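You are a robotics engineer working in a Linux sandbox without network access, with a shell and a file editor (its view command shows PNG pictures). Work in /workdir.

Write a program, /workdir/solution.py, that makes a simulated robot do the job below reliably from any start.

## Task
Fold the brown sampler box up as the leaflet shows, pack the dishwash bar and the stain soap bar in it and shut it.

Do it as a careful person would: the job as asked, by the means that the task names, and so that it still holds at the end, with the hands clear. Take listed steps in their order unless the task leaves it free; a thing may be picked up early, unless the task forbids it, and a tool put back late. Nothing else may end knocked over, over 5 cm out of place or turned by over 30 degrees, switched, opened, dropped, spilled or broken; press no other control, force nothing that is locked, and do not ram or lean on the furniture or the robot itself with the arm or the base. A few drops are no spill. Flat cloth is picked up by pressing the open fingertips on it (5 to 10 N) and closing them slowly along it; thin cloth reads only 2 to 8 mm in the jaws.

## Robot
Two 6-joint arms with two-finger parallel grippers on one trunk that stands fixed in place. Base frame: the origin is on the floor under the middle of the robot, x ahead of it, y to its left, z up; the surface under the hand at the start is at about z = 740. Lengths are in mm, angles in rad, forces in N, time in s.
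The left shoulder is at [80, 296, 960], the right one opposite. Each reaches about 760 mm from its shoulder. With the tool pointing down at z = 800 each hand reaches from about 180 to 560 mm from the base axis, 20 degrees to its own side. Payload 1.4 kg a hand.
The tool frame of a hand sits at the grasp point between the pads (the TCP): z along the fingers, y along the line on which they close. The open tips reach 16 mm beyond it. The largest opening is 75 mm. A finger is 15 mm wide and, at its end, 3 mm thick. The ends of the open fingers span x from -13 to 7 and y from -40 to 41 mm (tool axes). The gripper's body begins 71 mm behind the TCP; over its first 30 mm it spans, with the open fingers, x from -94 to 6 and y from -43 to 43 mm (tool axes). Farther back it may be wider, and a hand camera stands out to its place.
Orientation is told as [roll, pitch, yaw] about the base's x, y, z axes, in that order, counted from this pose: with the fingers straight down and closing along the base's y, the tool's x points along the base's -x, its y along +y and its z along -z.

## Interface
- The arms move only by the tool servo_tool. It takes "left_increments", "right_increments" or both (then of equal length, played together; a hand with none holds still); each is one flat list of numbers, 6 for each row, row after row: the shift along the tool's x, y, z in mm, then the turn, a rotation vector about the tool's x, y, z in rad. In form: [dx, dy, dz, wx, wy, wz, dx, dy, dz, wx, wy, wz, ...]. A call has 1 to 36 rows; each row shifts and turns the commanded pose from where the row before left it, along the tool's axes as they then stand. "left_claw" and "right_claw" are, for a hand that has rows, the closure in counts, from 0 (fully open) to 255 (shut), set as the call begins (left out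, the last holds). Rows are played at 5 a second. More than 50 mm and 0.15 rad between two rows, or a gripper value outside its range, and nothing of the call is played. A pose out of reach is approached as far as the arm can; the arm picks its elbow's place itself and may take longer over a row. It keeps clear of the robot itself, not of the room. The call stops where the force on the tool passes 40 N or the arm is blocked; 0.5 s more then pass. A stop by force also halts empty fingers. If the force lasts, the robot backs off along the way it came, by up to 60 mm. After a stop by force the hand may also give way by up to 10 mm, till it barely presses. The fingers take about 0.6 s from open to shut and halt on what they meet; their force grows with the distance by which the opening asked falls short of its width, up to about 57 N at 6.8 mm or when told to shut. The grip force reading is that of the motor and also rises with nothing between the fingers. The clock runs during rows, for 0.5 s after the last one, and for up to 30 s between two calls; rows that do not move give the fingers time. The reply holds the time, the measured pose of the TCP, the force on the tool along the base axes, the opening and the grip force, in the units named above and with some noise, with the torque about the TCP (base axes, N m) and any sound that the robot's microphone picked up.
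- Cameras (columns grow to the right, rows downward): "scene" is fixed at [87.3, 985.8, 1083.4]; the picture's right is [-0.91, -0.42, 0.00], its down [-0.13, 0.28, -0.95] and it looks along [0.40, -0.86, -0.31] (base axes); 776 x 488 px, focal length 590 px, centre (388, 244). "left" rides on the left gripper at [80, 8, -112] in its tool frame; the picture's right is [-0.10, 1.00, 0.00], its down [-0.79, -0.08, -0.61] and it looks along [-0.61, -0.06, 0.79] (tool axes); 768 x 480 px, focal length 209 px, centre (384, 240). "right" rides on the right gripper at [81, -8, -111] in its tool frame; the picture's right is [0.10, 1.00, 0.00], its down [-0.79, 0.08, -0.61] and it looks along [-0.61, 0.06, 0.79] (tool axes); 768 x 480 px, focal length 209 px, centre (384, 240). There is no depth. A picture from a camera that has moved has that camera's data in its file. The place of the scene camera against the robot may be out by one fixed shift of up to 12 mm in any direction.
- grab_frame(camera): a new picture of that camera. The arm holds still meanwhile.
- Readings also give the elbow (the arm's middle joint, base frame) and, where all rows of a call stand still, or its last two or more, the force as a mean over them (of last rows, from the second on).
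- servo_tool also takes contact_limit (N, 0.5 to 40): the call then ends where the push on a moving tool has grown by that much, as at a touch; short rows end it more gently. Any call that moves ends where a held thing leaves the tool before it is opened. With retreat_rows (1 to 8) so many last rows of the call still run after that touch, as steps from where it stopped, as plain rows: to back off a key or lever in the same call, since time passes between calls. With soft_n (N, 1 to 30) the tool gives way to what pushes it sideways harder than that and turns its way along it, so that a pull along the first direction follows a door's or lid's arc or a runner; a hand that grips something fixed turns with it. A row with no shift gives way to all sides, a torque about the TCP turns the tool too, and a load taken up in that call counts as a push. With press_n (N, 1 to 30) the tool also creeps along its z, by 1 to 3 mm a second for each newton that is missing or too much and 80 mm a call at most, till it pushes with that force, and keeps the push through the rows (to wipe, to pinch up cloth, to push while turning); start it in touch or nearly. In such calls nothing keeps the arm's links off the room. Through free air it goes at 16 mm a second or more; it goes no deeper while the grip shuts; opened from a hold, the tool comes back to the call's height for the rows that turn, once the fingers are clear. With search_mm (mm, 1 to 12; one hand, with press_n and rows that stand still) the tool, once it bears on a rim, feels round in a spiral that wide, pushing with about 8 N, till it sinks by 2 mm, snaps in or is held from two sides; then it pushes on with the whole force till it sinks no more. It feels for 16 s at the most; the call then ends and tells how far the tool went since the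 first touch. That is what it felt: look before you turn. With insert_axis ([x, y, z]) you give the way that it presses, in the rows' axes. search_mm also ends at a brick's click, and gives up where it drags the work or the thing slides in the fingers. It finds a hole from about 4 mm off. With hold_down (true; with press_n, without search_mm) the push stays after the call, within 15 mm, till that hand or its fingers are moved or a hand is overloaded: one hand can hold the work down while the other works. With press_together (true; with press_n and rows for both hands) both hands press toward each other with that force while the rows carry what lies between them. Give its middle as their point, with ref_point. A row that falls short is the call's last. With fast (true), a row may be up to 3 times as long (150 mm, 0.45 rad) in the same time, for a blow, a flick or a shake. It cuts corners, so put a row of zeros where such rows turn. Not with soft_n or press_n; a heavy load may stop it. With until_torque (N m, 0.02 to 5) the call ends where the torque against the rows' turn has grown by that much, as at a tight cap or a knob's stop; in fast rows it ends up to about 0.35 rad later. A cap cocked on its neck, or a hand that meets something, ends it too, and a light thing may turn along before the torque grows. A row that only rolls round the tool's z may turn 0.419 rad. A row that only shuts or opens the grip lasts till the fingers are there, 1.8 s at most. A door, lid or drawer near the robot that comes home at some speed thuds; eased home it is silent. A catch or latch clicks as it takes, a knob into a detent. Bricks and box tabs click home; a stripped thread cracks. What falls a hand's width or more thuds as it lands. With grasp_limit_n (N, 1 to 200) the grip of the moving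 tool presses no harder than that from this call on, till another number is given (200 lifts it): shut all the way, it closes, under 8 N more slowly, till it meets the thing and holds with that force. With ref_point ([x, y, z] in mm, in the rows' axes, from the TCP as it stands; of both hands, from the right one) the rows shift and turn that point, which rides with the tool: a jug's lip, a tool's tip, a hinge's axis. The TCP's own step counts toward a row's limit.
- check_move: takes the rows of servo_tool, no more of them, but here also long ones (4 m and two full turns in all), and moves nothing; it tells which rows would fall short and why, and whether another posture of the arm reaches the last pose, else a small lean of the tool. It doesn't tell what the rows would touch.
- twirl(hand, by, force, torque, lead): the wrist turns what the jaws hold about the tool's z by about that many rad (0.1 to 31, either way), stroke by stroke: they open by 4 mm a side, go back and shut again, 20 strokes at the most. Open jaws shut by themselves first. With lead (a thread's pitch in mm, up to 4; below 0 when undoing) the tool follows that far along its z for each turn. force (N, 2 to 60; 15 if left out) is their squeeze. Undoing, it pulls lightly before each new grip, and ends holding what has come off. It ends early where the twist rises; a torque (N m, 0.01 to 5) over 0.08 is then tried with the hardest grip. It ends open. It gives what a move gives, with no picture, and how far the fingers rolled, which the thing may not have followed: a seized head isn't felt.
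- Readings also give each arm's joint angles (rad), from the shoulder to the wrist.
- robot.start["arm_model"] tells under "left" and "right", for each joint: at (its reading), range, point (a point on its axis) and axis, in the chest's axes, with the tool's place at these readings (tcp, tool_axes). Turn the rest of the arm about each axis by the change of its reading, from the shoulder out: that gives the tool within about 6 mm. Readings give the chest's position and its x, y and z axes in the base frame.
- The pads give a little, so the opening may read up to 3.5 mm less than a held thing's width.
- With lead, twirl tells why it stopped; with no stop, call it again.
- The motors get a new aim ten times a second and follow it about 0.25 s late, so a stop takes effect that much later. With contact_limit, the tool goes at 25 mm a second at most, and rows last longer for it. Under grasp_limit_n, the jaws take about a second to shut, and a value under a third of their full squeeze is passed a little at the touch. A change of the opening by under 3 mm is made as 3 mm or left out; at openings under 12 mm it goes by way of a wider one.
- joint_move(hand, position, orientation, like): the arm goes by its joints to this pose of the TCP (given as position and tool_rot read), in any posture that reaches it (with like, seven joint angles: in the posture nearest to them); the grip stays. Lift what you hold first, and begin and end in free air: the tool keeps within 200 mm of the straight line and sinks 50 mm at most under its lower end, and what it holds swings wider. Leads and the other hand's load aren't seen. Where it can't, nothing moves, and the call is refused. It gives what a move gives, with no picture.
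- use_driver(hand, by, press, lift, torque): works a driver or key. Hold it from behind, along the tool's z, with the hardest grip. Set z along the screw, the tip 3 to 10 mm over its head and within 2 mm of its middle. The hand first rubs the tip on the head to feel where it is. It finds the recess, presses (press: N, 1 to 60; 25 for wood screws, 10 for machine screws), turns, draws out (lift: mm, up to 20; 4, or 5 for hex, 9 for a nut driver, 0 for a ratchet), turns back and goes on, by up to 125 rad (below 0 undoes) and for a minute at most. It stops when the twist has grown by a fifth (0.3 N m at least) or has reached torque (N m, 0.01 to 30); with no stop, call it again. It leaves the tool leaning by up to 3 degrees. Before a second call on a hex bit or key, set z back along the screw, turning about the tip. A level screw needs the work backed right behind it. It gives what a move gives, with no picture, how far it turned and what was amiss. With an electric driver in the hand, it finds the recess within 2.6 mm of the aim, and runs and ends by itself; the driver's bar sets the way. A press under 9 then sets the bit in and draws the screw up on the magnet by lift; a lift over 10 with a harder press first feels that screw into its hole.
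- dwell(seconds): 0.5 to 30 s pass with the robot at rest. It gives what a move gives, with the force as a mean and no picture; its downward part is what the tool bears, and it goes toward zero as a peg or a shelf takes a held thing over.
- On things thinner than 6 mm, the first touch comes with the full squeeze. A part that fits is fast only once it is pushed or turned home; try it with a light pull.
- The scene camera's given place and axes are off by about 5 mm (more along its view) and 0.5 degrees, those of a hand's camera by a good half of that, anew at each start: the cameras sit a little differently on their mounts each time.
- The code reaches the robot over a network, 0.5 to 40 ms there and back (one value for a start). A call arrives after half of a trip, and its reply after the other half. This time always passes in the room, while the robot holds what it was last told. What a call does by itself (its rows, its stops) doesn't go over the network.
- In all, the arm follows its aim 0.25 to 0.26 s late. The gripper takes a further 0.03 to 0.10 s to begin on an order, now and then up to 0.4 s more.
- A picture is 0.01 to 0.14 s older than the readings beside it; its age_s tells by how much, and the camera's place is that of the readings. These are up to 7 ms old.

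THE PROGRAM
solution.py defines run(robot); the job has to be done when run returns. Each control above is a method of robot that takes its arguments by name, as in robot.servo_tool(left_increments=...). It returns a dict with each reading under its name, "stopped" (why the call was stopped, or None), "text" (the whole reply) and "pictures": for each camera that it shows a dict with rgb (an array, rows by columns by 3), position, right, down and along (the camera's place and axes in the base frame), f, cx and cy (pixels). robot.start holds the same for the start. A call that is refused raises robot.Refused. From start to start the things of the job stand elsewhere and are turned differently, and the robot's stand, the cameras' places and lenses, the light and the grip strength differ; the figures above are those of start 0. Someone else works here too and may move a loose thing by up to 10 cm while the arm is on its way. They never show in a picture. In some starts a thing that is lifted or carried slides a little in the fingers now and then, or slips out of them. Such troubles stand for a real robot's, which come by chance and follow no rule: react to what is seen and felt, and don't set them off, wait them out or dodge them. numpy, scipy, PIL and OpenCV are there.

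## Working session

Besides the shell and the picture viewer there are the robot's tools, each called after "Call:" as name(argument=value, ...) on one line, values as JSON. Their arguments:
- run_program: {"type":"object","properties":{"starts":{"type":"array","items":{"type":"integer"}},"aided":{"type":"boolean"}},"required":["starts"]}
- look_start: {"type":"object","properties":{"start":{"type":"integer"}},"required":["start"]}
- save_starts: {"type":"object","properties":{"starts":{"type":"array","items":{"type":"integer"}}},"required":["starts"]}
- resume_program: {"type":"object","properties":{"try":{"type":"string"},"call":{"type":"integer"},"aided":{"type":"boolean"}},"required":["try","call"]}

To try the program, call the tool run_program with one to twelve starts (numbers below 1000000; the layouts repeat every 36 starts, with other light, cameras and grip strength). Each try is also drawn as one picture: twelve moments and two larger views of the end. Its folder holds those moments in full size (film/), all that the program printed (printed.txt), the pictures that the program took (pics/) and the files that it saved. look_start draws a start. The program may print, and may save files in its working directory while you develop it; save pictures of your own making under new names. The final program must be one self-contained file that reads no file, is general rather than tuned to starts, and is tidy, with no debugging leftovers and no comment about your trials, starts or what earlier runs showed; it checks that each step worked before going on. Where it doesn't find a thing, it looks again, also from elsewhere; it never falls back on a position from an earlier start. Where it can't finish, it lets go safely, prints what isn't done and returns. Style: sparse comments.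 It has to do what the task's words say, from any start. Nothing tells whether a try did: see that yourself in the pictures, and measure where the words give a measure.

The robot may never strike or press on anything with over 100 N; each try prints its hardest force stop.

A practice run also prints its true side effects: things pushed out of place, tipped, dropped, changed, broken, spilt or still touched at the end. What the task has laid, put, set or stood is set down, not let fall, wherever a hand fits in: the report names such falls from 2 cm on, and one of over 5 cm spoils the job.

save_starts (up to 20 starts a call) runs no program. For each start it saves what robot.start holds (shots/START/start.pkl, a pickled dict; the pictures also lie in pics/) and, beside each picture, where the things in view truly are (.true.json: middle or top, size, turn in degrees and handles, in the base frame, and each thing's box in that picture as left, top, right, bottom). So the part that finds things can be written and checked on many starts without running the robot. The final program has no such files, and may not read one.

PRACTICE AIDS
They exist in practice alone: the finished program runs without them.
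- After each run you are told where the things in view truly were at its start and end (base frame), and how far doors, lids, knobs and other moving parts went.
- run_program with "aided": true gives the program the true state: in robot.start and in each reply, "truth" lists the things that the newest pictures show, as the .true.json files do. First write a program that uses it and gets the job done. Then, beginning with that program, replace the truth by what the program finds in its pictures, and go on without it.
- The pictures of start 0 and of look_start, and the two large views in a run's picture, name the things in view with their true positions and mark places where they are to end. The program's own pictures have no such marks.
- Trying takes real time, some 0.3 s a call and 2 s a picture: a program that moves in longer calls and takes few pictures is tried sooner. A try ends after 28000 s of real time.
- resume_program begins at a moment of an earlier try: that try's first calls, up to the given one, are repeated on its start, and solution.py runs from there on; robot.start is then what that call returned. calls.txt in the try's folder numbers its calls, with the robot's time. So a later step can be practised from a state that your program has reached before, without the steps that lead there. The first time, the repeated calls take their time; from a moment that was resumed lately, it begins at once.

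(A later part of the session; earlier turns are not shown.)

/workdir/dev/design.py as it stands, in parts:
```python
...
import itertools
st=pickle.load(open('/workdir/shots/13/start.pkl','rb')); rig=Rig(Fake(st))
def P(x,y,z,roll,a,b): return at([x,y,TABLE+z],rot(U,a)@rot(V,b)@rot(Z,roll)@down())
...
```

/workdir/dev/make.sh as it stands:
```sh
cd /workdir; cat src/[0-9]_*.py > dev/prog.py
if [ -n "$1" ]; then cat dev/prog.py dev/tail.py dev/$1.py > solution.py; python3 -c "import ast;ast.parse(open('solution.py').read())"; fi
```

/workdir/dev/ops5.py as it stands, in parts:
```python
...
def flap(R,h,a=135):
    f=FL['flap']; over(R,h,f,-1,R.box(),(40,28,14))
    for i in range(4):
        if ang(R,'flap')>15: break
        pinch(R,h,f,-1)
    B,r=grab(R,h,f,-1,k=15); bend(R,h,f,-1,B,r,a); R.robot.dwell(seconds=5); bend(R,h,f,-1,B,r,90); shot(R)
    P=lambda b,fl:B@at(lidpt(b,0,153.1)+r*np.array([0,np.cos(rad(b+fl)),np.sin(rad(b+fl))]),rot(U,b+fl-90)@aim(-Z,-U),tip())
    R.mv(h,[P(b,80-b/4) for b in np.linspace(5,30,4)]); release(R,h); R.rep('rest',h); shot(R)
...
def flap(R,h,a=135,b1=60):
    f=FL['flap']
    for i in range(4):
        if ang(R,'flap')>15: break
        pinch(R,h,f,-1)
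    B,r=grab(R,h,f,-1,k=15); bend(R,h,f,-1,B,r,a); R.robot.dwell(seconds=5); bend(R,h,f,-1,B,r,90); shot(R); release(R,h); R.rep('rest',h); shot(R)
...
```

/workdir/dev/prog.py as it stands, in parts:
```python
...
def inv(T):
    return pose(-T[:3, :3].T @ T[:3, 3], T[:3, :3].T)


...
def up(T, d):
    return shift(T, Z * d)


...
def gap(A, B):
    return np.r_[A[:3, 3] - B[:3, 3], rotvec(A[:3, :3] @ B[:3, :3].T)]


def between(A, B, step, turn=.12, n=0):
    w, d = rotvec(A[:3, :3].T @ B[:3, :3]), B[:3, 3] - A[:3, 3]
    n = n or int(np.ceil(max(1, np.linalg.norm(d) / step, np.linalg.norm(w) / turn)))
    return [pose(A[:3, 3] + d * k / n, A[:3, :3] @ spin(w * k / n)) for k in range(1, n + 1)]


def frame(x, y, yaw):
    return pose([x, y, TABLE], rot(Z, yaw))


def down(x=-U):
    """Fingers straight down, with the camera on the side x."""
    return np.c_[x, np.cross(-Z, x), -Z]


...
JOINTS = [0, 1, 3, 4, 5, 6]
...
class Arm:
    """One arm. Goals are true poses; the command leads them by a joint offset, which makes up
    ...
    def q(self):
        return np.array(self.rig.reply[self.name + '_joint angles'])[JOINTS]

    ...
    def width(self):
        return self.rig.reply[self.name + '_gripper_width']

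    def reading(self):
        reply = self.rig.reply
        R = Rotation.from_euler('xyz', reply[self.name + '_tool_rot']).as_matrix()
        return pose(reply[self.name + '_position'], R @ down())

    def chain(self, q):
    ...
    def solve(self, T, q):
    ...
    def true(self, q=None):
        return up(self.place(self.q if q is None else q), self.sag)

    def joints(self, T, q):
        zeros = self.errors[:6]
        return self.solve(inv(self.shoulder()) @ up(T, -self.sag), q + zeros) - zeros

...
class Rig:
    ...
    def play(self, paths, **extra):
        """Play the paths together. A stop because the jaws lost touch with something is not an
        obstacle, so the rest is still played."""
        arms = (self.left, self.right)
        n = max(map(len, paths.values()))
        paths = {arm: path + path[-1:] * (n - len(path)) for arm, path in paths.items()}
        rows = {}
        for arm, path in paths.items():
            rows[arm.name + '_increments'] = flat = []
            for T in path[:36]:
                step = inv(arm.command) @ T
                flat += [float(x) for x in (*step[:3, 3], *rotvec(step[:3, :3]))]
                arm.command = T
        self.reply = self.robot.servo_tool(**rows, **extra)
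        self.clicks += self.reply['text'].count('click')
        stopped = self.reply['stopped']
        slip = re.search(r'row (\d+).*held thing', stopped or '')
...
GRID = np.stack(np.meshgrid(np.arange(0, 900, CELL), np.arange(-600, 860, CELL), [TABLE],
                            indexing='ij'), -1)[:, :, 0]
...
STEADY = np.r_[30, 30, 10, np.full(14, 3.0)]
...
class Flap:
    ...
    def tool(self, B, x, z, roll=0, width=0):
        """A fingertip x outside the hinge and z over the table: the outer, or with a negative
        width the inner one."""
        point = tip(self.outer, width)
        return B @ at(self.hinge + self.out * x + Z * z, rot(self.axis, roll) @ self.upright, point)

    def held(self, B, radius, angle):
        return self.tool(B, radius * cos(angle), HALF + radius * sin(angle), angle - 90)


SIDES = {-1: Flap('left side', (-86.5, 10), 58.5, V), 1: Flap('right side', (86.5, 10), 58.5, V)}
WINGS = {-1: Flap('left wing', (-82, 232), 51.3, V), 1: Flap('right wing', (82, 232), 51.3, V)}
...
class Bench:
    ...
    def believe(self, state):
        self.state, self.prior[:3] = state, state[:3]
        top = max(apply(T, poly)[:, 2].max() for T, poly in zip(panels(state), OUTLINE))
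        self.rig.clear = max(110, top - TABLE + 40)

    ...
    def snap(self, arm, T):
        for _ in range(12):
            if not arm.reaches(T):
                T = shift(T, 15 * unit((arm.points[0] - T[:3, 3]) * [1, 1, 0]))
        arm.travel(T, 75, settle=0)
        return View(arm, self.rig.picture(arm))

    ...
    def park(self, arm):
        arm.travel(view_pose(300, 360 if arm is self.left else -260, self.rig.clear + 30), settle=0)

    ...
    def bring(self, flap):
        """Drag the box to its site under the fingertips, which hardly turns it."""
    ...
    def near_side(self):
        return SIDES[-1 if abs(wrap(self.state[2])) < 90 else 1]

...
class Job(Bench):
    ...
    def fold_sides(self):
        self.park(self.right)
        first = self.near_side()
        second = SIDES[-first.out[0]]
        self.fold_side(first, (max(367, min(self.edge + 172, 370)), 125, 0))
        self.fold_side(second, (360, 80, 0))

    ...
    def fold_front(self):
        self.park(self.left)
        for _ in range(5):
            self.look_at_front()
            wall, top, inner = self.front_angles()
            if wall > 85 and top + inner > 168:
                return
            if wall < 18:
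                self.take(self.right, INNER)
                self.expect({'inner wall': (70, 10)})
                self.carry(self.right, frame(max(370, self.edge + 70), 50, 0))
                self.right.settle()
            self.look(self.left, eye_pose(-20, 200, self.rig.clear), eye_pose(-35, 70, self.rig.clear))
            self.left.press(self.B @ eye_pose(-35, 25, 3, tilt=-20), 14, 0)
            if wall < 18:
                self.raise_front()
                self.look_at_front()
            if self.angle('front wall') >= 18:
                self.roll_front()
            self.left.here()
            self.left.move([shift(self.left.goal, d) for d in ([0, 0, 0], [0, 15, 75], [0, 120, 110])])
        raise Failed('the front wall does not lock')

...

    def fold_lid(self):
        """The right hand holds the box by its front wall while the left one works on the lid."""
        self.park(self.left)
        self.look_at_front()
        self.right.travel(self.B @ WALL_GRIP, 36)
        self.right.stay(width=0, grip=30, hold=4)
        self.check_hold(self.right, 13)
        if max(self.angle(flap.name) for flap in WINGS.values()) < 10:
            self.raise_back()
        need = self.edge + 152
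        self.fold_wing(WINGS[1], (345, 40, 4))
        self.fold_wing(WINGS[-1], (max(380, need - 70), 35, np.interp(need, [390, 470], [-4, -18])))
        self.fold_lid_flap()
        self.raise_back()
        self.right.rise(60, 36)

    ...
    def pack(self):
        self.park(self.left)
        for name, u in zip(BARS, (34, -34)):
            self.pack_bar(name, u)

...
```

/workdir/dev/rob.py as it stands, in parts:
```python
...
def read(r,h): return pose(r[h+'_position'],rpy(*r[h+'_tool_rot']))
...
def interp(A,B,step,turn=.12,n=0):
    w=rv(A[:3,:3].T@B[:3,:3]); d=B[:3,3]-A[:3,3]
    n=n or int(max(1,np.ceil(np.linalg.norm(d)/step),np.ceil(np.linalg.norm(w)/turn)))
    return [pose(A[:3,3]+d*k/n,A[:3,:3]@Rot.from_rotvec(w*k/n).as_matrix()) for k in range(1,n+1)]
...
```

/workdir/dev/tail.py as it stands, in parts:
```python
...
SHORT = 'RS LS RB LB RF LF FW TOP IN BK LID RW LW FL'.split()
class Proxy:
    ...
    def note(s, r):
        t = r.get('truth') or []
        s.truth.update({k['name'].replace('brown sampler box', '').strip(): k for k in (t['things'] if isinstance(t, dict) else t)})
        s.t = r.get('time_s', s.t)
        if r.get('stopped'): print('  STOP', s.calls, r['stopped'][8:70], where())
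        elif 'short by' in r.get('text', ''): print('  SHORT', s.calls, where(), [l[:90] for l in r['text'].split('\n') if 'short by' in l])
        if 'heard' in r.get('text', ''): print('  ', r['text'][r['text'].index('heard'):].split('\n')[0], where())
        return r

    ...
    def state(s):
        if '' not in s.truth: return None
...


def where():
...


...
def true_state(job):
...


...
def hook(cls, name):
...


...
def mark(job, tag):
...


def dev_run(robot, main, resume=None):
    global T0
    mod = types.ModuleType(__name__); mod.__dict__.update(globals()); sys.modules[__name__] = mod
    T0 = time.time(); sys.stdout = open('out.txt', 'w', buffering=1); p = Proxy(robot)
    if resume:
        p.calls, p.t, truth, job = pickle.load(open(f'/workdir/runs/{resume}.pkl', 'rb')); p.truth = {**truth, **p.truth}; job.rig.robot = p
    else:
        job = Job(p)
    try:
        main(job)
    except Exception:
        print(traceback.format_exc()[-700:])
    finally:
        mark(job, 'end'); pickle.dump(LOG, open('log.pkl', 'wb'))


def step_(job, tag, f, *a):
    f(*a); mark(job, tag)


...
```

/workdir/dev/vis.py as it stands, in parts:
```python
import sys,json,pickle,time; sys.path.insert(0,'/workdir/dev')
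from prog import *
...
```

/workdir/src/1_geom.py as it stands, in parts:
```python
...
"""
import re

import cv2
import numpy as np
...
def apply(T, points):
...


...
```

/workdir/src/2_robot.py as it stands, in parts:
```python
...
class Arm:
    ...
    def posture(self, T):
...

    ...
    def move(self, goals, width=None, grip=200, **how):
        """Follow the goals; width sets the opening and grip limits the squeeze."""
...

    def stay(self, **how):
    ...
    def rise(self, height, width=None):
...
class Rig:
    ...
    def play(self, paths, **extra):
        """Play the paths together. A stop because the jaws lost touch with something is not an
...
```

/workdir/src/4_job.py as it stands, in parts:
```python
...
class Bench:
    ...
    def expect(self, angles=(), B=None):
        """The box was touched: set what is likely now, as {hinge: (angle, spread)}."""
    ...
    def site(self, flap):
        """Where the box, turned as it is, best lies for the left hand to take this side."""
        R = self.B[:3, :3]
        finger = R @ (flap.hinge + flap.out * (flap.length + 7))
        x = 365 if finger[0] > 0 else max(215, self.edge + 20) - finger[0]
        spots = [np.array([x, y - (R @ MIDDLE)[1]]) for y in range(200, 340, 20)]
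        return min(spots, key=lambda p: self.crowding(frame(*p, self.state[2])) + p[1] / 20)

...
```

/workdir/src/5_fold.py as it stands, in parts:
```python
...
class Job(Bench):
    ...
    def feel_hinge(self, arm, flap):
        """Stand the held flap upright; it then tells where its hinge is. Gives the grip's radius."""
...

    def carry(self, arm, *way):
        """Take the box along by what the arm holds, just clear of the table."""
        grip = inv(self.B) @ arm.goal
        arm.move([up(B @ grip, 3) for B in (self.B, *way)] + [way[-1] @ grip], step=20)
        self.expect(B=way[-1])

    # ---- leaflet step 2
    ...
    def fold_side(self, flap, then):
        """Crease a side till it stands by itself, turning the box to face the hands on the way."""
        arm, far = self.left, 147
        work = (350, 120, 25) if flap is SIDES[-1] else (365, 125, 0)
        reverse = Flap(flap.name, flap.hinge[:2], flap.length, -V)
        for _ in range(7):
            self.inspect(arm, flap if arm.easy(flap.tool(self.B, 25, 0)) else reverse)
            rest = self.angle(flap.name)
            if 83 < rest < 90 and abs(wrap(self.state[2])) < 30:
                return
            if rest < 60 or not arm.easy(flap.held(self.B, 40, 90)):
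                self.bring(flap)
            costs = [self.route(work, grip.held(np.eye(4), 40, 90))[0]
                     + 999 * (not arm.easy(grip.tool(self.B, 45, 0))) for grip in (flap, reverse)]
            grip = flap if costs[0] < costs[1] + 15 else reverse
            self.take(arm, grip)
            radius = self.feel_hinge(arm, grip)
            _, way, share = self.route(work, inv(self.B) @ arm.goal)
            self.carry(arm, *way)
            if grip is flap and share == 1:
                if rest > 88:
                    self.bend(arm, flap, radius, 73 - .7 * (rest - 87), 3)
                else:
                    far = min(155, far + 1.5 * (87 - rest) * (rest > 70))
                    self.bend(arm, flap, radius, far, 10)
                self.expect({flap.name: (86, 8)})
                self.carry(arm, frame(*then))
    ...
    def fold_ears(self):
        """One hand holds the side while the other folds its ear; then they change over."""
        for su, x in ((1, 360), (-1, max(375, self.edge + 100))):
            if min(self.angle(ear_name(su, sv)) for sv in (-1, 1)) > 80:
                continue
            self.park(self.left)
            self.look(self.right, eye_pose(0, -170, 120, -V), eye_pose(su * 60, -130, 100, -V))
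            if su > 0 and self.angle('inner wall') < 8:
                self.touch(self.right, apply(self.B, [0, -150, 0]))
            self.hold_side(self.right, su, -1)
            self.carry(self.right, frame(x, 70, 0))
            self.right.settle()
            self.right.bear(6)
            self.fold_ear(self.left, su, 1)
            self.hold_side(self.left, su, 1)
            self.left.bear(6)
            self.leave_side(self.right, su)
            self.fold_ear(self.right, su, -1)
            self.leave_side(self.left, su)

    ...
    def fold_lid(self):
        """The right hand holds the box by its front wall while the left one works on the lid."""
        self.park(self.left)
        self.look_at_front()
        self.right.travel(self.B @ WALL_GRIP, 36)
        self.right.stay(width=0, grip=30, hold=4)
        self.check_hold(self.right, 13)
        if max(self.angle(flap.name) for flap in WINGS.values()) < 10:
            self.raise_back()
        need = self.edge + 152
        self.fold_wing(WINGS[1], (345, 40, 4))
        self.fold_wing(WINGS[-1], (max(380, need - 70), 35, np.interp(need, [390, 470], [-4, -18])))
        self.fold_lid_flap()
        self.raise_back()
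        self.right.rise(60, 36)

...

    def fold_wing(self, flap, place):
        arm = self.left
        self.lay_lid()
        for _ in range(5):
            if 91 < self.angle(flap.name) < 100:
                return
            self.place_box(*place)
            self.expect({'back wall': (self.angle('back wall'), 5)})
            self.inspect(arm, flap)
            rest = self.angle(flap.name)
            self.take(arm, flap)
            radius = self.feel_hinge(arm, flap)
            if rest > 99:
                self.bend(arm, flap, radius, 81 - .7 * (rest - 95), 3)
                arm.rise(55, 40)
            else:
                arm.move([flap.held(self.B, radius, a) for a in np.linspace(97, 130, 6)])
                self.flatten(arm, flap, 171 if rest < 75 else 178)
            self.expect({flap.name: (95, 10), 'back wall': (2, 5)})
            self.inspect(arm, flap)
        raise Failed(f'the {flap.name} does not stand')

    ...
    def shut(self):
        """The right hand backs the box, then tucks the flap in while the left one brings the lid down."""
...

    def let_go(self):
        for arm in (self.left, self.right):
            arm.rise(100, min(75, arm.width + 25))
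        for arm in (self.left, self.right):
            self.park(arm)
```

```bash
cd /workdir && sed -i 's/(max(367, min(self.edge + 172, 370)), 125, 0)/(368, 125, 0)/' src/5_fold.py && cat > dev/dry.py <<'E'
import sys,pickle,traceback,json,glob; sys.path.insert(0,'/workdir/dev')
import prog; from prog import *
np.set_printoptions(precision=1,suppress=True,linewidth=200)
def stack(): return [f.name for f in traceback.extract_stack() if f.filename.endswith('prog.py') and f.name not in('play','move','travel','settle','stay')]
class Fake:
    def __init__(s):
        s.start=pickle.load(open('/workdir/shots/13/start.pkl','rb')); s.r=dict(s.start); s.t=0; s.n=0; s.pics=0; s.seen=set()
    def servo_tool(s,**k):
        r=dict(s.r); r['stopped']=None; r['text']=''; s.n+=1; n=0
        for arm in (s.job.left,s.job.right):
            h=arm.name
            if h+'_increments' not in k: continue
            rows=np.reshape(k[h+'_increments'],(-1,6)); n=len(rows); assert n<=36 and np.linalg.norm(rows[:,:3],axis=1).max()<50 and np.linalg.norm(rows[:,3:],axis=1).max()<.15
            q=arm.solve(arm.command,arm.qlast); T=arm.chain(q)[0]
            j=np.zeros(7); j[JOINTS]=q; r[h+'_joint angles']=j; r[h+'_position']=T[:3,3]; r[h+'_tool_rot']=Rotation.from_matrix(T[:3,:3]@down().T).as_euler('xyz')
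            if h+'_claw' in k:
                st=stack(); w=75*(1-k[h+'_claw']/255)
                r[h+'_gripper_width']=w or (60 if 'pinch' in st else 51.7 if 'pack_bar' in st else 8.8 if st[-1]=='fold_lid' else 2.2)
            if 'roll_front' in stack(): r['text']='click'
        s.t+=n*.2+.5; s.r=r; return r
    def dwell(s,seconds): s.t+=seconds; return s.r
oldplan=Arm.plan
def plan(self,goals,**k):
    q=self.joints(self.goal,self.q)
    for T in goals if isinstance(goals,list) else [goals]:
        for P in between(self.goal,T,60,.3): q=self.joints(P,q)
        e=gap(self.true(q),T); e=np.linalg.norm(e*np.repeat([1,200],3))
        key='>'.join(stack()[-3:])
        if (e>2 or T[0,3]<228) and key not in self.rig.robot.seen: self.rig.robot.seen.add(key); print('  unreach',self.name,key,T[:3,3],round(e),q)
    self.qlast=q
    return oldplan(self,goals,**k)
Arm.plan=plan
class Dry(Job):
    def look(s,arm,*poses):
        B=s.B
        for T in poses: s.snap(arm,B@T)
        s.spread=STEADY.copy(); s.believe(s.prior.copy())
    def seek_bar(s,name): return np.array([400,-280,30.])
    def touch(s,arm,p): Job.touch(s,arm,p); arm.sag=0
prog.View=lambda *a:None
def picture(s,arm): s.robot.pics+=1
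Rig.picture=picture
for x,y,yaw,edge in eval(sys.argv[1]):
    f=Fake(); job=f.job=Dry(f); job.edge=edge; job.room=np.maximum(0,edge+425-GRID[...,0]); job.believe(np.r_[x,y,yaw,np.zeros(14)]); print(x,y,yaw,edge)
    try:
        job.park(job.right); job.bring(job.near_side()); print(' at',job.state[:3])
        for n in 'fold_sides fold_ears fold_front fold_lid pack shut let_go'.split()[:int(sys.argv[2])]:
            getattr(job,n)(); print(' ',n,f't{f.t:.0f} n{f.n} p{f.pics}',job.state[:3],end=';')
    except Failed as e: print('FAILED',e,job.state)
    print()
E
sh dev/make.sh; time python3 dev/dry.py "[(452,91,4,215),(500,200,-23,315)]" 7;  python3 dev/dry.py "[(494,226,140,265),(489,118,41,265),(332,156,180,165),(483,277,-151,265),(527,232,-170,315),(405,-54,7,215),(390,134,-35,165)]" 1
```

```text
452 91 4 215
 at [382.3 135.4   4. ]
  unreach left fold_sides>fold_side>bend [306.4 110.7 769.4] 4 [ 0.4  1.2  1.2  1.5  0.9 -1. ]
  fold_sides t148 n85 p18 [360.  80.   0.];  fold_ears t303 n169 p46 [375.  70.   0.];  fold_front t386 n227 p58 [370.  50.   0.];  fold_lid t627 n380 p88 [360.  35.   0.];  pack t665 n399 p92 [360.  35.   0.];  shut t702 n417 p96 [360.  35.   0.];  let_go t710 n423 p96 [360.  35.   0.];
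500 200 -23 315
 at [468.5 132.  -23. ]
  unreach left fold_sides>fold_side>bend [306.4 110.7 769.4] 4 [ 0.4  1.2  1.2  1.5  0.9 -1. ]
  fold_sides t151 n85 p18 [360.  80.   0.];  fold_ears t306 n169 p46 [415.  70.   0.];  fold_front t392 n227 p58 [385.  50.   0.];  unreach left fold_lid>fold_wing [413.8 272.9 773.1] 36 [ 0.2  1.2  1.   1.5  1.6 -1.6]
  unreach left fold_lid>fold_wing>flatten [438.5 265.2 774.3] 44 [ 0.2  1.3  0.8  1.5  1.6 -1.6]
  fold_lid t637 n381 p88 [360.  35.   0.];  pack t676 n400 p92 [360.  35.   0.];  shut t713 n418 p96 [360.  35.   0.];  let_go t721 n424 p96 [360.  35.   0.];
494 226 140 265
 at [402.1 253.8 140. ]
  unreach left fold_sides>fold_side>bend [306.4 110.7 769.4] 4 [ 0.4  1.2  1.2  1.5  0.9 -1. ]
  fold_sides t162 n93 p20 [360.  80.   0.];
489 118 41 265
 at [400.7 150.8  41. ]
  unreach left fold_sides>fold_side>bend [306.4 110.7 769.4] 4 [ 0.4  1.2  1.2  1.5  0.9 -1. ]
  fold_sides t146 n85 p18 [360.  80.   0.];
332 156 180 165
 at [ 368.8  273.7 -180. ]
  unreach left fold_sides>fold_side>bend [306.4 110.7 769.4] 4 [ 0.4  1.2  1.2  1.5  0.9 -1. ]
  fold_sides t147 n85 p18 [360.  80.   0.];
483 277 -151 265
 at [ 407.3  258.  -151. ]
  unreach left fold_sides>fold_side>bend [306.4 110.7 769.4] 4 [ 0.4  1.2  1.2  1.5  0.9 -1. ]
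  fold_sides t183 n103 p22 [360.  80.   0.];
527 232 -170 315
 at [ 478.3  270.7 -170. ]
  unreach left fold_sides>fold_side>bend [306.4 110.7 769.4] 4 [ 0.4  1.2  1.2  1.5  0.9 -1. ]
  fold_sides t185 n103 p22 [360.  80.   0.];
405 -54 7 215
 at [386.5 138.5   7. ]
  unreach left fold_sides>fold_side>bend [306.4 110.7 769.4] 4 [ 0.4  1.2  1.2  1.5  0.9 -1. ]
  fold_sides t150 n85 p18 [360.  80.   0.];
390 134 -35 165
 at [327.9 145.4 -35. ]
  unreach left fold_side>take>pinch [225.8 218.1 754.4] 0 [ 0.6  0.3  2.6  0.4  1.5 -1.5]
  unreach left fold_sides>fold_side>bend [306.4 110.7 769.4] 4 [ 0.4  1.2  1.2  1.5  0.9 -1. ]
  fold_sides t150 n85 p18 [360.  80.   0.];
real	0m15.810s
user	0m15.754s
sys	0m0.121s
```

```bash
cd /workdir && cat > dev/t1.py <<'E'
from vis import *
rig=Rig(Fake(pickle.load(open('/workdir/shots/13/start.pkl','rb')))); L=rig.left
def marg(Ts):
    q=L.posture(Ts[0]); m=9
    for T in Ts:
        q=L.joints(T,q); e=np.linalg.norm(gap(L.true(q),T)*np.repeat([1,200],3))
        m=min(m,-e/100 if e>1 else min((q-L.limits[0]).min(),(L.limits[1]-q).min()))
    return round(m*57)
print(np.round(L.limits,2))
for yaw in (15,25,35,45):
    print(yaw,[[marg([SIDES[-1].held(frame(x,y,yaw),36,a) for a in (90,110,130,152)]) for y in (90,120,150,200)] for x in (330,350,370)])
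for yaw in (-8,0,8,16):
    print('wing',yaw,[[marg([WINGS[-1].held(frame(x,y,yaw),36,a) for a in (90,110,132)]) for y in (10,35,60)] for x in (370,390,410,430)])
for yaw in (0,10):
    print('right',yaw,[[marg([SIDES[1].held(frame(x,y,yaw),36,a) for a in (65,90,110,130,152)]) for y in (100,125,150)] for x in (350,365,380)])
E
cd dev; python3 t1.py
```

```text
[[-2.6 -1.5  0.  -1.5  0.  -2.1]
 [ 3.   2.1  3.   1.5  3.1  2.1]]
15 [[-42, -31, -25, -18], [-115, -63, -49, -38], [-100, -122, -91, -71]]
25 [[-11, -8, -6, -6], [-35, -28, -25, -23], [-100, -65, -53, -46]]
35 [[6, 6, 5, 3], [0, 0, -1, -5], [-20, -19, -19, -23]]
45 [[19, 17, 14, 10], [13, 11, 9, 5], [7, 6, 4, 0]]
wing -8 [[1, 3, 4], [-10, -6, -3], [-31, -25, -20], [-84, -57, -47]]
wing 0 [[8, 9, 9], [4, 5, 5], [-2, 0, 1], [-19, -15, -13]]
wing 8 [[15, 15, 15], [11, 11, 11], [7, 7, 7], [3, 3, 3]]
wing 16 [[21, 21, 21], [18, 18, 17], [14, 14, 14], [11, 11, 10]]
right 0 [[-32, -33, -48], [-39, -36, -32], [-41, -41, -39]]
right 10 [[-10, -46, -16], [-31, -28, -49], [-37, -36, -32]]
```

```bash
cd /workdir/dev && sed -i '/^for yaw/,$d' t1.py && cat >> t1.py <<'E'
for yaw in (30,38,45):
  for su in (-1,1):
    print(su,yaw,[[(marg([SIDES[su].held(frame(x,y,yaw),36,a) for a in (90,68)]),marg([SIDES[su].held(frame(x,y,yaw),36,a) for a in (90,110,130,152)])) for y in (110,140)] for x in (330,345,360)])
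for yaw in (4,10):
    print('wing',yaw,[[marg([WINGS[su].held(frame(x,35,yaw),36,a) for a in aa]) for su in (-1,1) for aa in ((90,74),(90,110,132))] for x in (345,375,390)])
E
python3 t1.py
```

```text
[[-2.6 -1.5  0.  -1.5  0.  -2.1]
 [ 3.   2.1  3.   1.5  3.1  2.1]]
-1 30 [[(51, 1), (51, 1)], [(50, -9), (52, -8)], [(49, -26), (51, -23)]]
1 30 [[(18, 26), (19, 27)], [(14, 27), (15, 28)], [(10, 27), (11, 28)]]
-1 38 [[(46, 9), (51, 8)], [(46, 5), (51, 4)], [(46, 1), (50, -1)]]
1 38 [[(23, 26), (23, 26)], [(20, 26), (20, 26)], [(16, 26), (17, 26)]]
-1 45 [[(41, 17), (46, 15)], [(41, 13), (46, 11)], [(41, 9), (46, 7)]]
1 45 [[(28, 27), (27, 26)], [(25, 26), (24, 26)], [(22, 26), (21, 26)]]
wing 4 [[12, 16, 23, 16], [17, 11, 17, 23], [20, 8, 14, 26]]
wing 10 [[12, 20, 28, 14], [16, 15, 22, 20], [19, 13, 19, 23]]
```

```bash
cd /workdir && python3 - <<'E'
p='src/5_fold.py'; s=open(p).read()
s=s.replace("(368, 125, 0)","(362, 130, 15)")
s=s.replace('''        arm, far = self.left, 147
        work = (350, 120, 25) if flap is SIDES[-1] else (365, 125, 0)
''','''        arm, far, work = self.left, 147, (340, 125, 38)
''')
s=s.replace('''    def carry(self, arm, *way):
        """Take the box along by what the arm holds, just clear of the table."""
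        grip = inv(self.B) @ arm.goal
        arm.move([up(B @ grip, 3) for B in (self.B, *way)] + [way[-1] @ grip], step=20)
        self.expect(B=way[-1])
''','''    def carry(self, arms, *way):
        """Take the box along by what the arms hold, just clear of the table."""
        frames = [self.B]
        for B in [up(B, 3) for B in (self.B, *way)] + [way[-1]]:
            frames += between(frames[-1], B, 18, .1)
        self.rig.play({arm: arm.plan([B @ inv(self.B) @ arm.goal for B in frames[1:]], n=1) for arm in arms})
        self.expect(B=way[-1])
''')
s=s.replace("self.carry(arm, ","self.carry([arm], ").replace("self.carry(self.right, ","self.carry([self.right], ")
s=s.replace('''        self.fold_wing(WINGS[1], (345, 40, 4))
        self.fold_wing(WINGS[-1], (max(380, need - 70), 35, np.interp(need, [390, 470], [-4, -18])))
''','''        self.fold_wing(WINGS[1], (345, 40, 4), (345, 40, 4))
        self.fold_wing(WINGS[-1], (max(380, need - 70), 35, np.interp(need, [390, 470], [-4, -18])),
                       (max(375, self.edge + 78), 35, 3))
''')
s=s.replace("def fold_wing(self, flap, place):","def fold_wing(self, flap, place, work):")
s=s.replace('''            radius = self.feel_hinge(arm, flap)
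            if rest > 99:''','''            if work != place:
                self.carry([arm, self.right], frame(*work))
            radius = self.feel_hinge(arm, flap)
            if rest > 99:''')
open(p,'w').write(s)
p='src/4_job.py'; s=open(p).read()
s=s.replace("x = 365 if finger[0] > 0 else max(215, self.edge + 20) - finger[0]","x = 360 if finger[0] > 0 else max(222, self.edge + 20) - finger[0]")
open(p,'w').write(s)
E
sh dev/make.sh m1;  python3 dev/dry.py "[(500,200,-23,315)]" 7;  python3 dev/dry.py "[(494,226,140,265),(489,118,41,265),(332,156,180,165),(483,277,-151,265),(527,232,-170,315),(390,134,-35,165)]" 1
```

```text
500 200 -23 315
 at [468.5 132.  -23. ]
  fold_sides t152 n84 p18 [360.  80.   0.];  fold_ears t307 n168 p46 [415.  70.   0.];  fold_front t393 n226 p58 [385.  50.   0.];  fold_lid t638 n380 p88 [360.  35.   0.];  pack t676 n399 p92 [360.  35.   0.];  shut t713 n417 p96 [360.  35.   0.];  let_go t721 n423 p96 [360.  35.   0.];
494 226 140 265
 at [402.1 253.8 140. ]
  fold_sides t158 n92 p20 [360.  80.   0.];
489 118 41 265
 at [400.7 150.8  41. ]
  fold_sides t146 n84 p18 [360.  80.   0.];
332 156 180 165
 at [ 376.1  273.6 -180. ]
  fold_sides t165 n93 p20 [360.  80.   0.];
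483 277 -151 265
 at [ 407.3  258.  -151. ]
  fold_sides t186 n103 p22 [360.  80.   0.];
527 232 -170 315
 at [ 478.3  270.7 -170. ]
  fold_sides t194 n103 p22 [360.  80.   0.];
390 134 -35 165
 at [334.9 145.5 -35. ]
  fold_sides t149 n84 p18 [360.  80.   0.];
```

Call:
run_program(starts=[4,12], aided=true)

```text
start 4: the program ran to its end; ended at 154 s after 105 calls; force stops 1, the hardest at 40 N; side effects: none; picture: runs/043_start4/film.png
truly, at the start (base frame, mm): brown sampler box middle [494.0, 226.0, 741.0], turned 140.0 degrees; dishwash bar middle [358.0, -318.0, 749.0], turned -124.0 degrees; brown sampler box inside top [493.0, 224.0, 743.0], turned 140.0 degrees; stain soap bar middle [499.0, -303.0, 749.0], turned -93.0 degrees; brown sampler box right back ear middle [336.0, 219.0, 741.0], turned to 0.0 degrees (shut 90.0, open 0.0); brown sampler box back wall middle [422.0, 141.0, 741.0], turned to -0.0 degrees (shut 90.0, open 0.0); brown sampler box right lid wing middle [272.0, 126.0, 741.0], turned to 0.0 degrees (shut 90.0, open 0.0); brown sampler box lid flap middle [289.0, -16.0, 741.0], turned to 0.0 degrees (shut 90.0, open 0.0); brown sampler box lid middle [354.0, 61.0, 741.0], turned to -0.0 degrees (shut 90.0, open 0.0); brown sampler box right side middle [406.0, 301.0, 741.0], turned to -0.0 degrees (shut 90.0, open 0.0); brown sampler box left lid wing middle [431.0, -9.0, 741.0], turned to 0.0 degrees (shut 90.0, open 0.0); brown sampler box left back ear middle [512.0, 69.0, 741.0], turned to 0.0 degrees (shut 90.0, open 0.0); brown sampler box left side middle [582.0, 151.0, 741.0], turned to -0.0 degrees (shut 90.0, open 0.0); brown sampler box right front ear middle [476.0, 383.0, 741.0],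 turned to -0.0 degrees (shut 90.0, open 0.0); brown sampler box front wall middle [566.0, 310.0, 741.0], turned to -0.0 degrees (shut 90.0, open 0.0); brown sampler box wall top middle [587.0, 335.0, 741.0], turned to 0.0 degrees (shut 90.0, open 0.0)
truly, at the end (base frame, mm): brown sampler box middle [403.0, 258.0, 741.0], turned 142.0 degrees; dishwash bar middle [358.0, -318.0, 749.0], turned -124.0 degrees; brown sampler box inside top [402.0, 256.0, 743.0], turned 142.0 degrees; stain soap bar middle [499.0, -303.0, 749.0], turned -93.0 degrees; brown sampler box right side middle [313.0, 327.0, 751.0], turned to 18.8 degrees (shut 90.0, open 0.0); brown sampler box right back ear middle [247.0, 242.0, 751.0], turned to 0.2 degrees (shut 90.0, open 0.0); brown sampler box right front ear middle [378.0, 413.0, 751.0], turned to 0.3 degrees (shut 90.0, open 0.0); brown sampler box back wall middle [336.0, 170.0, 742.0], turned to 0.2 degrees (shut 90.0, open 0.0); brown sampler box front wall middle [471.0, 346.0, 742.0], turned to 0.3 degrees (shut 90.0, open 0.0); brown sampler box wall top middle [490.0, 371.0, 742.0], turned to -0.1 degrees (shut 90.0, open 0.0); brown sampler box right lid wing middle [186.0, 147.0, 742.0], turned to 0.0 degrees (shut 90.0, open 0.0); brown sampler box inner wall middle [510.0, 397.0, 742.0], turned to -0.0 degrees (shut 90.0, open 0.0); brown sampler box lid middle [271.0, 86.0, 742.0], turned to -0.3 degrees (shut 90.0, open 0.0); brown sampler box left side middle [495.0, 187.0, 742.0], turned to 0.2 degrees (shut 90.0, open 0.0); brown sampler box left back ear middle [429.0, 102.0, 742.0], turned to 0.3 degrees (shut 90.0, open 0.0); brown sampler box left front ear middle [560.0, 273.0, 742.0], turned to 0.1 degrees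 (shut 90.0, open 0.0)
truly, parts that move: brown sampler box right back ear turns from 90 (shut) to 0 (open) degrees: 0 at the start, 0 to 0.2 on the way, 0.2 at the end; brown sampler box back wall turns from 90 (shut) to 0 (open) degrees: -0 at the start, -0 to 0.2 on the way, 0.2 at the end; brown sampler box right lid wing turns from 90 (shut) to 0 (open) degrees: 0 at the start, 0 to 0 on the way, 0 at the end; brown sampler box lid flap turns from 90 (shut) to 0 (open) degrees: 0 at the start, 0 to 0 on the way, 0 at the end; brown sampler box lid turns from 90 (shut) to 0 (open) degrees: -0 at the start, -0.3 to -0 on the way, -0.3 at the end; brown sampler box right side turns from 90 (shut) to 0 (open) degrees: -0 at the start, -0 to 43.9 on the way, 18.8 at the end; brown sampler box left lid wing turns from 90 (shut) to 0 (open) degrees: 0 at the start, 0 to 0.1 on the way, 0.1 at the end; brown sampler box left back ear turns from 90 (shut) to 0 (open) degrees: 0 at the start, 0 to 0.3 on the way, 0.3 at the end

start 12: the program ran to its end; ended at 197 s after 133 calls; force stops 1, the hardest at 40 N; side effects: sampler left side is still touched; picture: runs/043_start12/film.png
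truly, at the start (base frame, mm): brown sampler box middle [475.0, 403.0, 741.0], turned -12.0 degrees; dishwash bar middle [358.0, -131.0, 749.0], turned 162.0 degrees; brown sampler box inside top [475.0, 404.0, 743.0], turned -12.0 degrees; stain soap bar middle [535.0, -122.0, 749.0], turned 120.0 degrees; brown sampler box left front ear middle [339.0, 321.0, 741.0], turned to -0.0 degrees (shut 90.0, open 0.0); brown sampler box left side middle [361.0, 427.0, 741.0], turned to -0.0 degrees (shut 90.0, open 0.0); brown sampler box front wall middle [452.0, 294.0, 741.0], turned to -0.0 degrees (shut 90.0, open 0.0); brown sampler box wall top middle [445.0, 263.0, 741.0], turned to -0.0 degrees (shut 90.0, open 0.0); brown sampler box inner wall middle [438.0, 231.0, 741.0], turned to 0.0 degrees (shut 90.0, open 0.0); brown sampler box left back ear middle [384.0, 532.0, 741.0], turned to 0.0 degrees (shut 90.0, open 0.0); brown sampler box right front ear middle [565.0, 273.0, 741.0], turned to -0.0 degrees (shut 90.0, open 0.0); brown sampler box back wall middle [498.0, 511.0, 741.0], turned to -0.0 degrees (shut 90.0, open 0.0); brown sampler box right side middle [588.0, 379.0, 741.0], turned to -0.0 degrees (shut 90.0, open 0.0); brown sampler box left lid wing middle [418.0, 639.0, 741.0], turned to 0.0 degrees (shut 90.0, open 0.0); brown sampler box right back ear middle [610.0, 484.0, 741.0], turned to 0.0 degrees (shut 90.0, open 0.0); brown sampler box lid middle [519.0, 614.0, 741.0], turned to 0.0 degrees (shut 90.0, open 0.0)
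truly, at the end (base frame, mm): brown sampler box middle [453.0, 139.0, 741.0], turned -12.0 degrees; dishwash bar middle [350.0, -261.0, 749.0], turned 162.0 degrees; brown sampler box inside top [453.0, 141.0, 743.0], turned -12.0 degrees; stain soap bar middle [471.0, -263.0, 749.0], turned 119.0 degrees; brown sampler box left side middle [342.0, 164.0, 751.0], turned to 18.6 degrees (shut 90.0, open 0.0); brown sampler box left back ear middle [365.0, 269.0, 751.0], turned to 0.3 degrees (shut 90.0, open 0.0); brown sampler box left front ear middle [319.0, 59.0, 751.0], turned to 0.2 degrees (shut 90.0, open 0.0); brown sampler box back wall middle [477.0, 248.0, 742.0], turned to 0.0 degrees (shut 90.0, open 0.0); brown sampler box front wall middle [429.0, 31.0, 742.0], turned to 0.3 degrees (shut 90.0, open 0.0); brown sampler box wall top middle [423.0, -1.0, 742.0], turned to -0.1 degrees (shut 90.0, open 0.0); brown sampler box left lid wing middle [398.0, 376.0, 742.0], turned to 0.1 degrees (shut 90.0, open 0.0); brown sampler box inner wall middle [416.0, -32.0, 742.0], turned to -0.0 degrees (shut 90.0, open 0.0); brown sampler box lid middle [499.0, 351.0, 742.0], turned to -0.1 degrees (shut 90.0, open 0.0); brown sampler box right side middle [566.0, 115.0, 742.0], turned to 0.2 degrees (shut 90.0, open 0.0); brown sampler box right back ear middle [589.0, 220.0, 742.0], turned to 0.3 degrees (shut 90.0, open 0.0); brown sampler box right front ear middle [543.0, 10.0, 742.0], turned to 0.3 degrees (shut 90.0, open 0.0)
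truly, parts that move: brown sampler box left front ear turns from 90 (shut) to 0 (open) degrees: -0 at the start, -0 to 0.3 on the way, 0.2 at the end; brown sampler box left side turns from 90 (shut) to 0 (open) degrees: -0 at the start, -0 to 47.4 on the way, 18.6 at the end; brown sampler box front wall turns from 90 (shut) to 0 (open) degrees: -0 at the start, -0 to 0.3 on the way, 0.3 at the end; brown sampler box wall top turns from 90 (shut) to 0 (open) degrees: -0 at the start, -0.1 to -0 on the way, -0.1 at the end; brown sampler box inner wall turns from 90 (shut) to 0 (open) degrees: 0 at the start, 0 to 0 on the way, -0 at the end; brown sampler box left back ear turns from 90 (shut) to 0 (open) degrees: 0 at the start, 0 to 0.3 on the way, 0.3 at the end; brown sampler box right front ear turns from 90 (shut) to 0 (open) degrees: -0 at the start, -0 to 0.3 on the way, 0.3 at the end; brown sampler box back wall turns from 90 (shut) to 0 (open) degrees: -0 at the start, -0 to 0.1 on the way, 0 at the end
```

```bash
cd /workdir && cat > dev/last.sh <<'E'
# usage: last.sh [run prefix] [width] [grep -v pattern]
n=${1:-$(ls /workdir/runs | tail -1 | cut -c1-3)}
for d in /workdir/runs/$n*; do echo "== $(basename $d)"; sed 's/\.0,/,/g; s/\.0\]/]/g; s/  */ /g; s/\[ /[/g; s/\. / /g; s/\.\]/]/g' $d/out.txt | grep -v '^ *[~^]*$' | grep -v "${3:-xxxx}" | cut -c1-${2:-170}; done
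E
sh dev/last.sh; tail -n 8 runs/043_start4/calls.txt | cut -c1-250
```

```text
== 043_start12
study l t11 [61, 170, 185, 117] rms [0.4 0.9 0.5 0.1 0.2 0.2] [471 407.7 -11.7] [475 403 -12]
edge 260.0 true 263.0
L1 c20 t28 bring q0.99 [425 145 -12] e[-0.9 -0.1 -0.2] 
study l t57 [54, 143, 132, 170, 148, 172, 123] rms [0.6 1.1 0.8 0.2 0.3 0.2] [423.7 147.2 -11.9] [429 141 -12]
sag l 2.1
study r t91 [201, 219, 151, 156] rms [0.3 0.5 0.4 0.1 0.4 0.1] [423.9 145.4 -11.8] [429 141 -12]
edge 260.0 true 265.0
MARK prepare c54 t91 pics20 real54 cpu5
bar dish [352 -128 162] err [-1.6 -1.2 -0.2] c 58
bar stai [532 -120 120] err [1.4 -2.7 -0.2] c 62
bar dish [348 -260 162] err [2 -3.2 -0.2] c 73
bar stai [532 -120 120] err [1.4 -2.7 -0.2] c 77
bar dish [344 -256 162] err [-2 0.8 -0.2] c 88
bar stai [468 -260 120] err [1 -1.5 0.8] c 92
MARK tidy_bars c92 t137 pics32 real82 cpu8
L4 c97 t146 fold_side q0.99 [423 145 -12] e[-0.6 -0.3 -0.2] 
L5 c112 t168 take q0.99 [423 146 -12] e[-0.5 0.2 -0.1] LS12(-1)
L6 c127 t190 take q0.99 [424 146 -12] e[0.6 -0.2 -0.3] LS20(-1)
 STOP 133 in row 2 (left hand): the force on the tool passed its limit a take>scoop:1063
y", line 1143, in fold_side
 self.take(arm, grip)
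 File "solution.py", line 1081, in take
 (self.scoop if slope < 60 else self.clamp)(arm, flap)
 File "solution.py", line 1063, in scoop
 arm.move(flap.tool(B, under, low, -lean, width / 2), 0, n=2, hold=2)
 File "solution.py", line 322, in move
 self.rig.play({self: self.plan(goals, **how)}, **extra)
 File "solution.py", line 396, in play
 raise Failed('an arm was held up')
<run_path>.Failed: an arm was held up
MARK end c133 t197 pics38 real114 cpu9
== 043_start4
study l t11 [160, 142, 158, 181] rms [0.5 0.8 0.5 0.1 0.3 0.2] [497.1 217.7 138.8] [494 226 140]
edge 264.0 true 262.0
L1 c20 t25 bring q0.99 [402 255 141] e[-2.3 1.6 0.6] 
study l t53 [38, 93, 109, 119, 98, 132, 108] rms [1.2 1 0.9 0.2 0.4 0.2] [397.9 257.2 141.9] [400 260 142]
sag l 0.8
study r t86 [113, 164, 108, 113, 131, 114, 120] rms [0.9 0.7 0.9 0.3 0.4 0.2] [397.7 256 141.8] [400 260 142]
edge 260.0 true 263.0
MARK prepare c54 t86 pics20 real51 cpu6
bar dish [352 -324 52] err [-1.3 -2.2 -3.8] c 58
bar stai [496 -308 86] err [1.6 -0.6 -0.8] c 64
MARK tidy_bars c64 t98 pics25 real59 cpu7
L4 c69 t104 fold_side q0.99 [398 256 142] e[0.5 -0.3 0 ] 
L5 c84 t125 take q0.99 [397 257 142] e[0 0.2 -0.2] RS11(-0)
L6 c99 t147 take q0.99 [396 256 142] e[0.2 -0.1 -0.2] RS18(+0)
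 STOP 105 in row 4 (left hand): the force on the tool passed its limit a take>scoop:1063
y", line 1143, in fold_side
 self.take(arm, grip)
 File "solution.py", line 1081, in take
 (self.scoop if slope < 60 else self.clamp)(arm, flap)
 File "solution.py", line 1063, in scoop
 arm.move(flap.tool(B, under, low, -lean, width / 2), 0, n=2, hold=2)
 File "solution.py", line 322, in move
 self.rig.play({self: self.plan(goals, **how)}, **extra)
 File "solution.py", line 396, in play
 raise Failed('an arm was held up')
<run_path>.Failed: an arm was held up
MARK end c105 t154 pics31 real92 cpu8
98 147.0 s servo_tool
99 147.0 s grab_frame
100 149.0 s servo_tool
101 149.7 s servo_tool
102 150.4 s servo_tool
103 151.8 s servo_tool
104 152.4 s servo_tool
105 153.7 s servo_tool
```

```bash
cd /workdir && python3 - <<'E'
p='src/5_fold.py'; s=open(p).read()
s=s.replace('''        arm.move(flap.tool(B, under, low, -lean, width / 2), 0, n=2, hold=2)
        arm.move(flap.held(B, radius, 90 - lean), n=5, hold=1)
''','''        arm.move(flap.tool(B, under, low, -lean, width / 2), 0, grip=20, n=2, hold=3)
        arm.move(flap.held(B, radius, 90 - lean), 0, grip=30, n=5)
        arm.stay(width=0, hold=1)
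''')
s=s[:s.index('    def let_go(self):')]+'''    def let_go(self):
        for arm in (self.left, self.right):
            with suppress(Failed):
                arm.rise(100, min(75, arm.width + 25))
        for arm in (self.left, self.right):
            with suppress(Failed):
                self.park(arm)

    def attempt(self, step):
        """Every step skips what is already done, so after a mishap it can be begun again."""
        for tries_left in (2, 1, 0):
            try:
                return step()
            except Failed:
                if not tries_left:
                    raise
                self.let_go()
                self.spread[3:] = np.where(abs(self.prior[3:]) > 5, 15, self.spread[3:])

    def steps(self):
        return [(self.prepare, 'finding the blank'), (self.tidy_bars, 'finding the bars'),
                (self.fold_sides, 'the sides'), (self.fold_ears, 'the ears'),
                (self.fold_front, 'the front wall'), (self.fold_lid, 'the back wall, wings and flap'),
                (self.pack, 'packing the bars'), (self.shut, 'shutting the lid')]


def run(robot):
    job = Job(robot)
    steps = job.steps()
    try:
        while steps:
            job.attempt(steps[0][0])
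            steps.pop(0)
        print('The box is folded, packed and shut.')
    except (Failed, robot.Refused) as trouble:
        print(f'Stopped, as {trouble}. Not done: ' + ', '.join(name for _, name in steps) + '.')
    job.let_go()
'''
open(p,'w').write(s)
p='src/1_geom.py'; s=open(p).read()
s=s.replace("import re\n","import re\nfrom contextlib import suppress\n")
open(p,'w').write(s)
p='dev/tail.py'; s=open(p).read()
s=s.replace('''        if 'heard' in''','''        for h in ('left', 'right'):
            if h + '_force' in r and np.linalg.norm(r[h + '_force']) > 29: print('  F', h[0], np.round(r[h + '_force']), where())
        if 'heard' in''')
s=s.replace("        if r.get('stopped'): print","        if 'held thing' in (r.get('stopped') or ''): print('  slip', where())\n        elif r.get('stopped'): print")
s=s.replace("r['stopped'][8:70]","r['stopped'][11:90].replace('the force on the tool passed its limit', 'F')")
s=s[:s.index('def step_(')]+'''@hook(Bench, 'look')
def _(old, job, *a):
    old(job, *a); p = job.rig.robot
    pickle.dump((p.calls, p.t, p.truth, job), open(f'mark_c{p.calls}.pkl', 'wb'))


@hook(Job, 'let_go')
def _(old, job):
    e = sys.exc_info()
    if e[1]: print('FAILED', e[1], '>'.join(f'{f.name}:{f.lineno}' for f in traceback.extract_tb(e[2])[1:] if f.name not in ('inner', 'move', 'play', '_')))
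    old(job)


@hook(Job, 'feel_hinge')
def _(old, job, arm, flap):
    r = old(job, arm, flap); t = true_state(job)
    print(f'  felt r{r:.0f} w{arm.width}', '' if t is None else apply(inv(frame(*t[:3])) @ job.B, flap.hinge)[:2] - flap.hinge[:2]); return r


def chain_(job, first='prepare', last='shut'):
    names = 'prepare tidy_bars fold_sides fold_ears fold_front fold_lid pack shut'.split()
    for n in names[names.index(first):names.index(last) + 1]:
        job.attempt(getattr(job, n)); mark(job, n)
    if last == 'shut':
        job.let_go(); s = job.rig.robot.state()
        if s is not None: print('END', ' '.join(f'{n}{a:.0f}' for n, a in zip(SHORT, s[3:])))
'''
s=s.replace("        print(traceback.format_exc()[-700:])","        print(traceback.format_exc()[-500:] if not isinstance(sys.exc_info()[1], Failed) else f'GAVE UP {sys.exc_info()[1]}')")
open(p,'w').write(s)
E
cat > dev/m1.py <<'E'


USE_TRUTH = True
def run(robot): dev_run(robot, lambda job: chain_(job, 'fold_sides'), '043_start4/mark_tidy_bars')
E
sh dev/make.sh m1
```

```text
(no output)
```

Call:
resume_program(try="043_start4", call=64, aided=true)

```text
start 4: the program ran to its end; ended at 1156 s after 751 calls; force stops 1, the hardest at 40 N; side effects: none; picture: runs/044_start4/film.png
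truly, at the start (base frame, mm): brown sampler box middle [494.0, 226.0, 741.0], turned 140.0 degrees; dishwash bar middle [358.0, -318.0, 749.0], turned -124.0 degrees; brown sampler box inside top [493.0, 224.0, 743.0], turned 140.0 degrees; stain soap bar middle [499.0, -303.0, 749.0], turned -93.0 degrees; brown sampler box right back ear middle [336.0, 219.0, 741.0], turned to 0.0 degrees (shut 90.0, open 0.0); brown sampler box back wall middle [422.0, 141.0, 741.0], turned to -0.0 degrees (shut 90.0, open 0.0); brown sampler box right lid wing middle [272.0, 126.0, 741.0], turned to 0.0 degrees (shut 90.0, open 0.0); brown sampler box lid flap middle [289.0, -16.0, 741.0], turned to 0.0 degrees (shut 90.0, open 0.0); brown sampler box lid middle [354.0, 61.0, 741.0], turned to -0.0 degrees (shut 90.0, open 0.0); brown sampler box right side middle [406.0, 301.0, 741.0], turned to -0.0 degrees (shut 90.0, open 0.0); brown sampler box left lid wing middle [431.0, -9.0, 741.0], turned to 0.0 degrees (shut 90.0, open 0.0); brown sampler box left back ear middle [512.0, 69.0, 741.0], turned to 0.0 degrees (shut 90.0, open 0.0); brown sampler box left side middle [582.0, 151.0, 741.0], turned to -0.0 degrees (shut 90.0, open 0.0); brown sampler box right front ear middle [476.0, 383.0, 741.0], turned to -0.0 degrees (shut 90.0, open 0.0); brown sampler box front wall middle [566.0, 310.0, 741.0], turned to -0.0 degrees (shut 90.0, open 0.0); brown sampler box wall top middle [587.0, 335.0, 741.0], turned to 0.0 degrees (shut 90.0, open 0.0)
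truly, at the end (base frame, mm): brown sampler box middle [364.0, 35.0, 741.0], turned 0.0 degrees; dishwash bar middle [398.0, 27.0, 752.0], turned -90.0 degrees; brown sampler box inside top [364.0, 37.0, 743.0], turned 0.0 degrees; stain soap bar middle [330.0, 33.0, 752.0], turned -90.0 degrees; brown sampler box wall top middle [363.0, -43.0, 800.0], turned to 76.5 degrees (shut 90.0, open 0.0); brown sampler box front wall middle [363.0, -46.0, 771.0], turned to 89.7 degrees (shut 90.0, open 0.0); brown sampler box inner wall middle [363.0, -39.0, 772.0], turned to 102.6 degrees (shut 90.0, open 0.0); brown sampler box lid flap middle [363.0, -35.0, 773.0], turned to 87.1 degrees (shut 90.0, open 0.0); brown sampler box left back ear middle [307.0, 114.0, 771.0], turned to 89.8 degrees (shut 90.0, open 0.0); brown sampler box back wall middle [364.0, 118.0, 771.0], turned to 87.9 degrees (shut 90.0, open 0.0); brown sampler box right back ear middle [421.0, 114.0, 771.0], turned to 89.5 degrees (shut 90.0, open 0.0); brown sampler box lid middle [364.0, 42.0, 799.0], turned to 92.8 degrees (shut 90.0, open 0.0); brown sampler box left side middle [277.0, 36.0, 771.0], turned to 89.5 degrees (shut 90.0, open 0.0); brown sampler box left lid wing middle [283.0, 40.0, 776.0], turned to 92.6 degrees (shut 90.0, open 0.0); brown sampler box right lid wing middle [443.0, 39.0, 776.0], turned to 97.7 degrees (shut 90.0, open 0.0); brown sampler box right side middle [450.0, 35.0, 771.0], turned to 89.5 degrees (shut 90.0, open 0.0)
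truly, parts that move: brown sampler box right back ear turns from 90 (shut) to 0 (open) degrees: 0 at the start, -12.8 to 172.1 on the way, 89.5 at the end; brown sampler box back wall turns from 90 (shut) to 0 (open) degrees: -0 at the start, -2.2 to 90.4 on the way, 87.9 at the end; brown sampler box right lid wing turns from 90 (shut) to 0 (open) degrees: 0 at the start, 0 to 166.6 on the way, 97.7 at the end; brown sampler box lid flap turns from 90 (shut) to 0 (open) degrees: 0 at the start, 0 to 136.1 on the way, 87.1 at the end; brown sampler box lid turns from 90 (shut) to 0 (open) degrees: -0 at the start, -2.5 to 93.1 on the way, 92.8 at the end; brown sampler box right side turns from 90 (shut) to 0 (open) degrees: -0 at the start, -0 to 142.3 on the way, 89.5 at the end; brown sampler box left lid wing turns from 90 (shut) to 0 (open) degrees: 0 at the start, 0 to 157.8 on the way, 92.6 at the end; brown sampler box left back ear turns from 90 (shut) to 0 (open) degrees: 0 at the start, -27.8 to 172.1 on the way, 89.8 at the end
```

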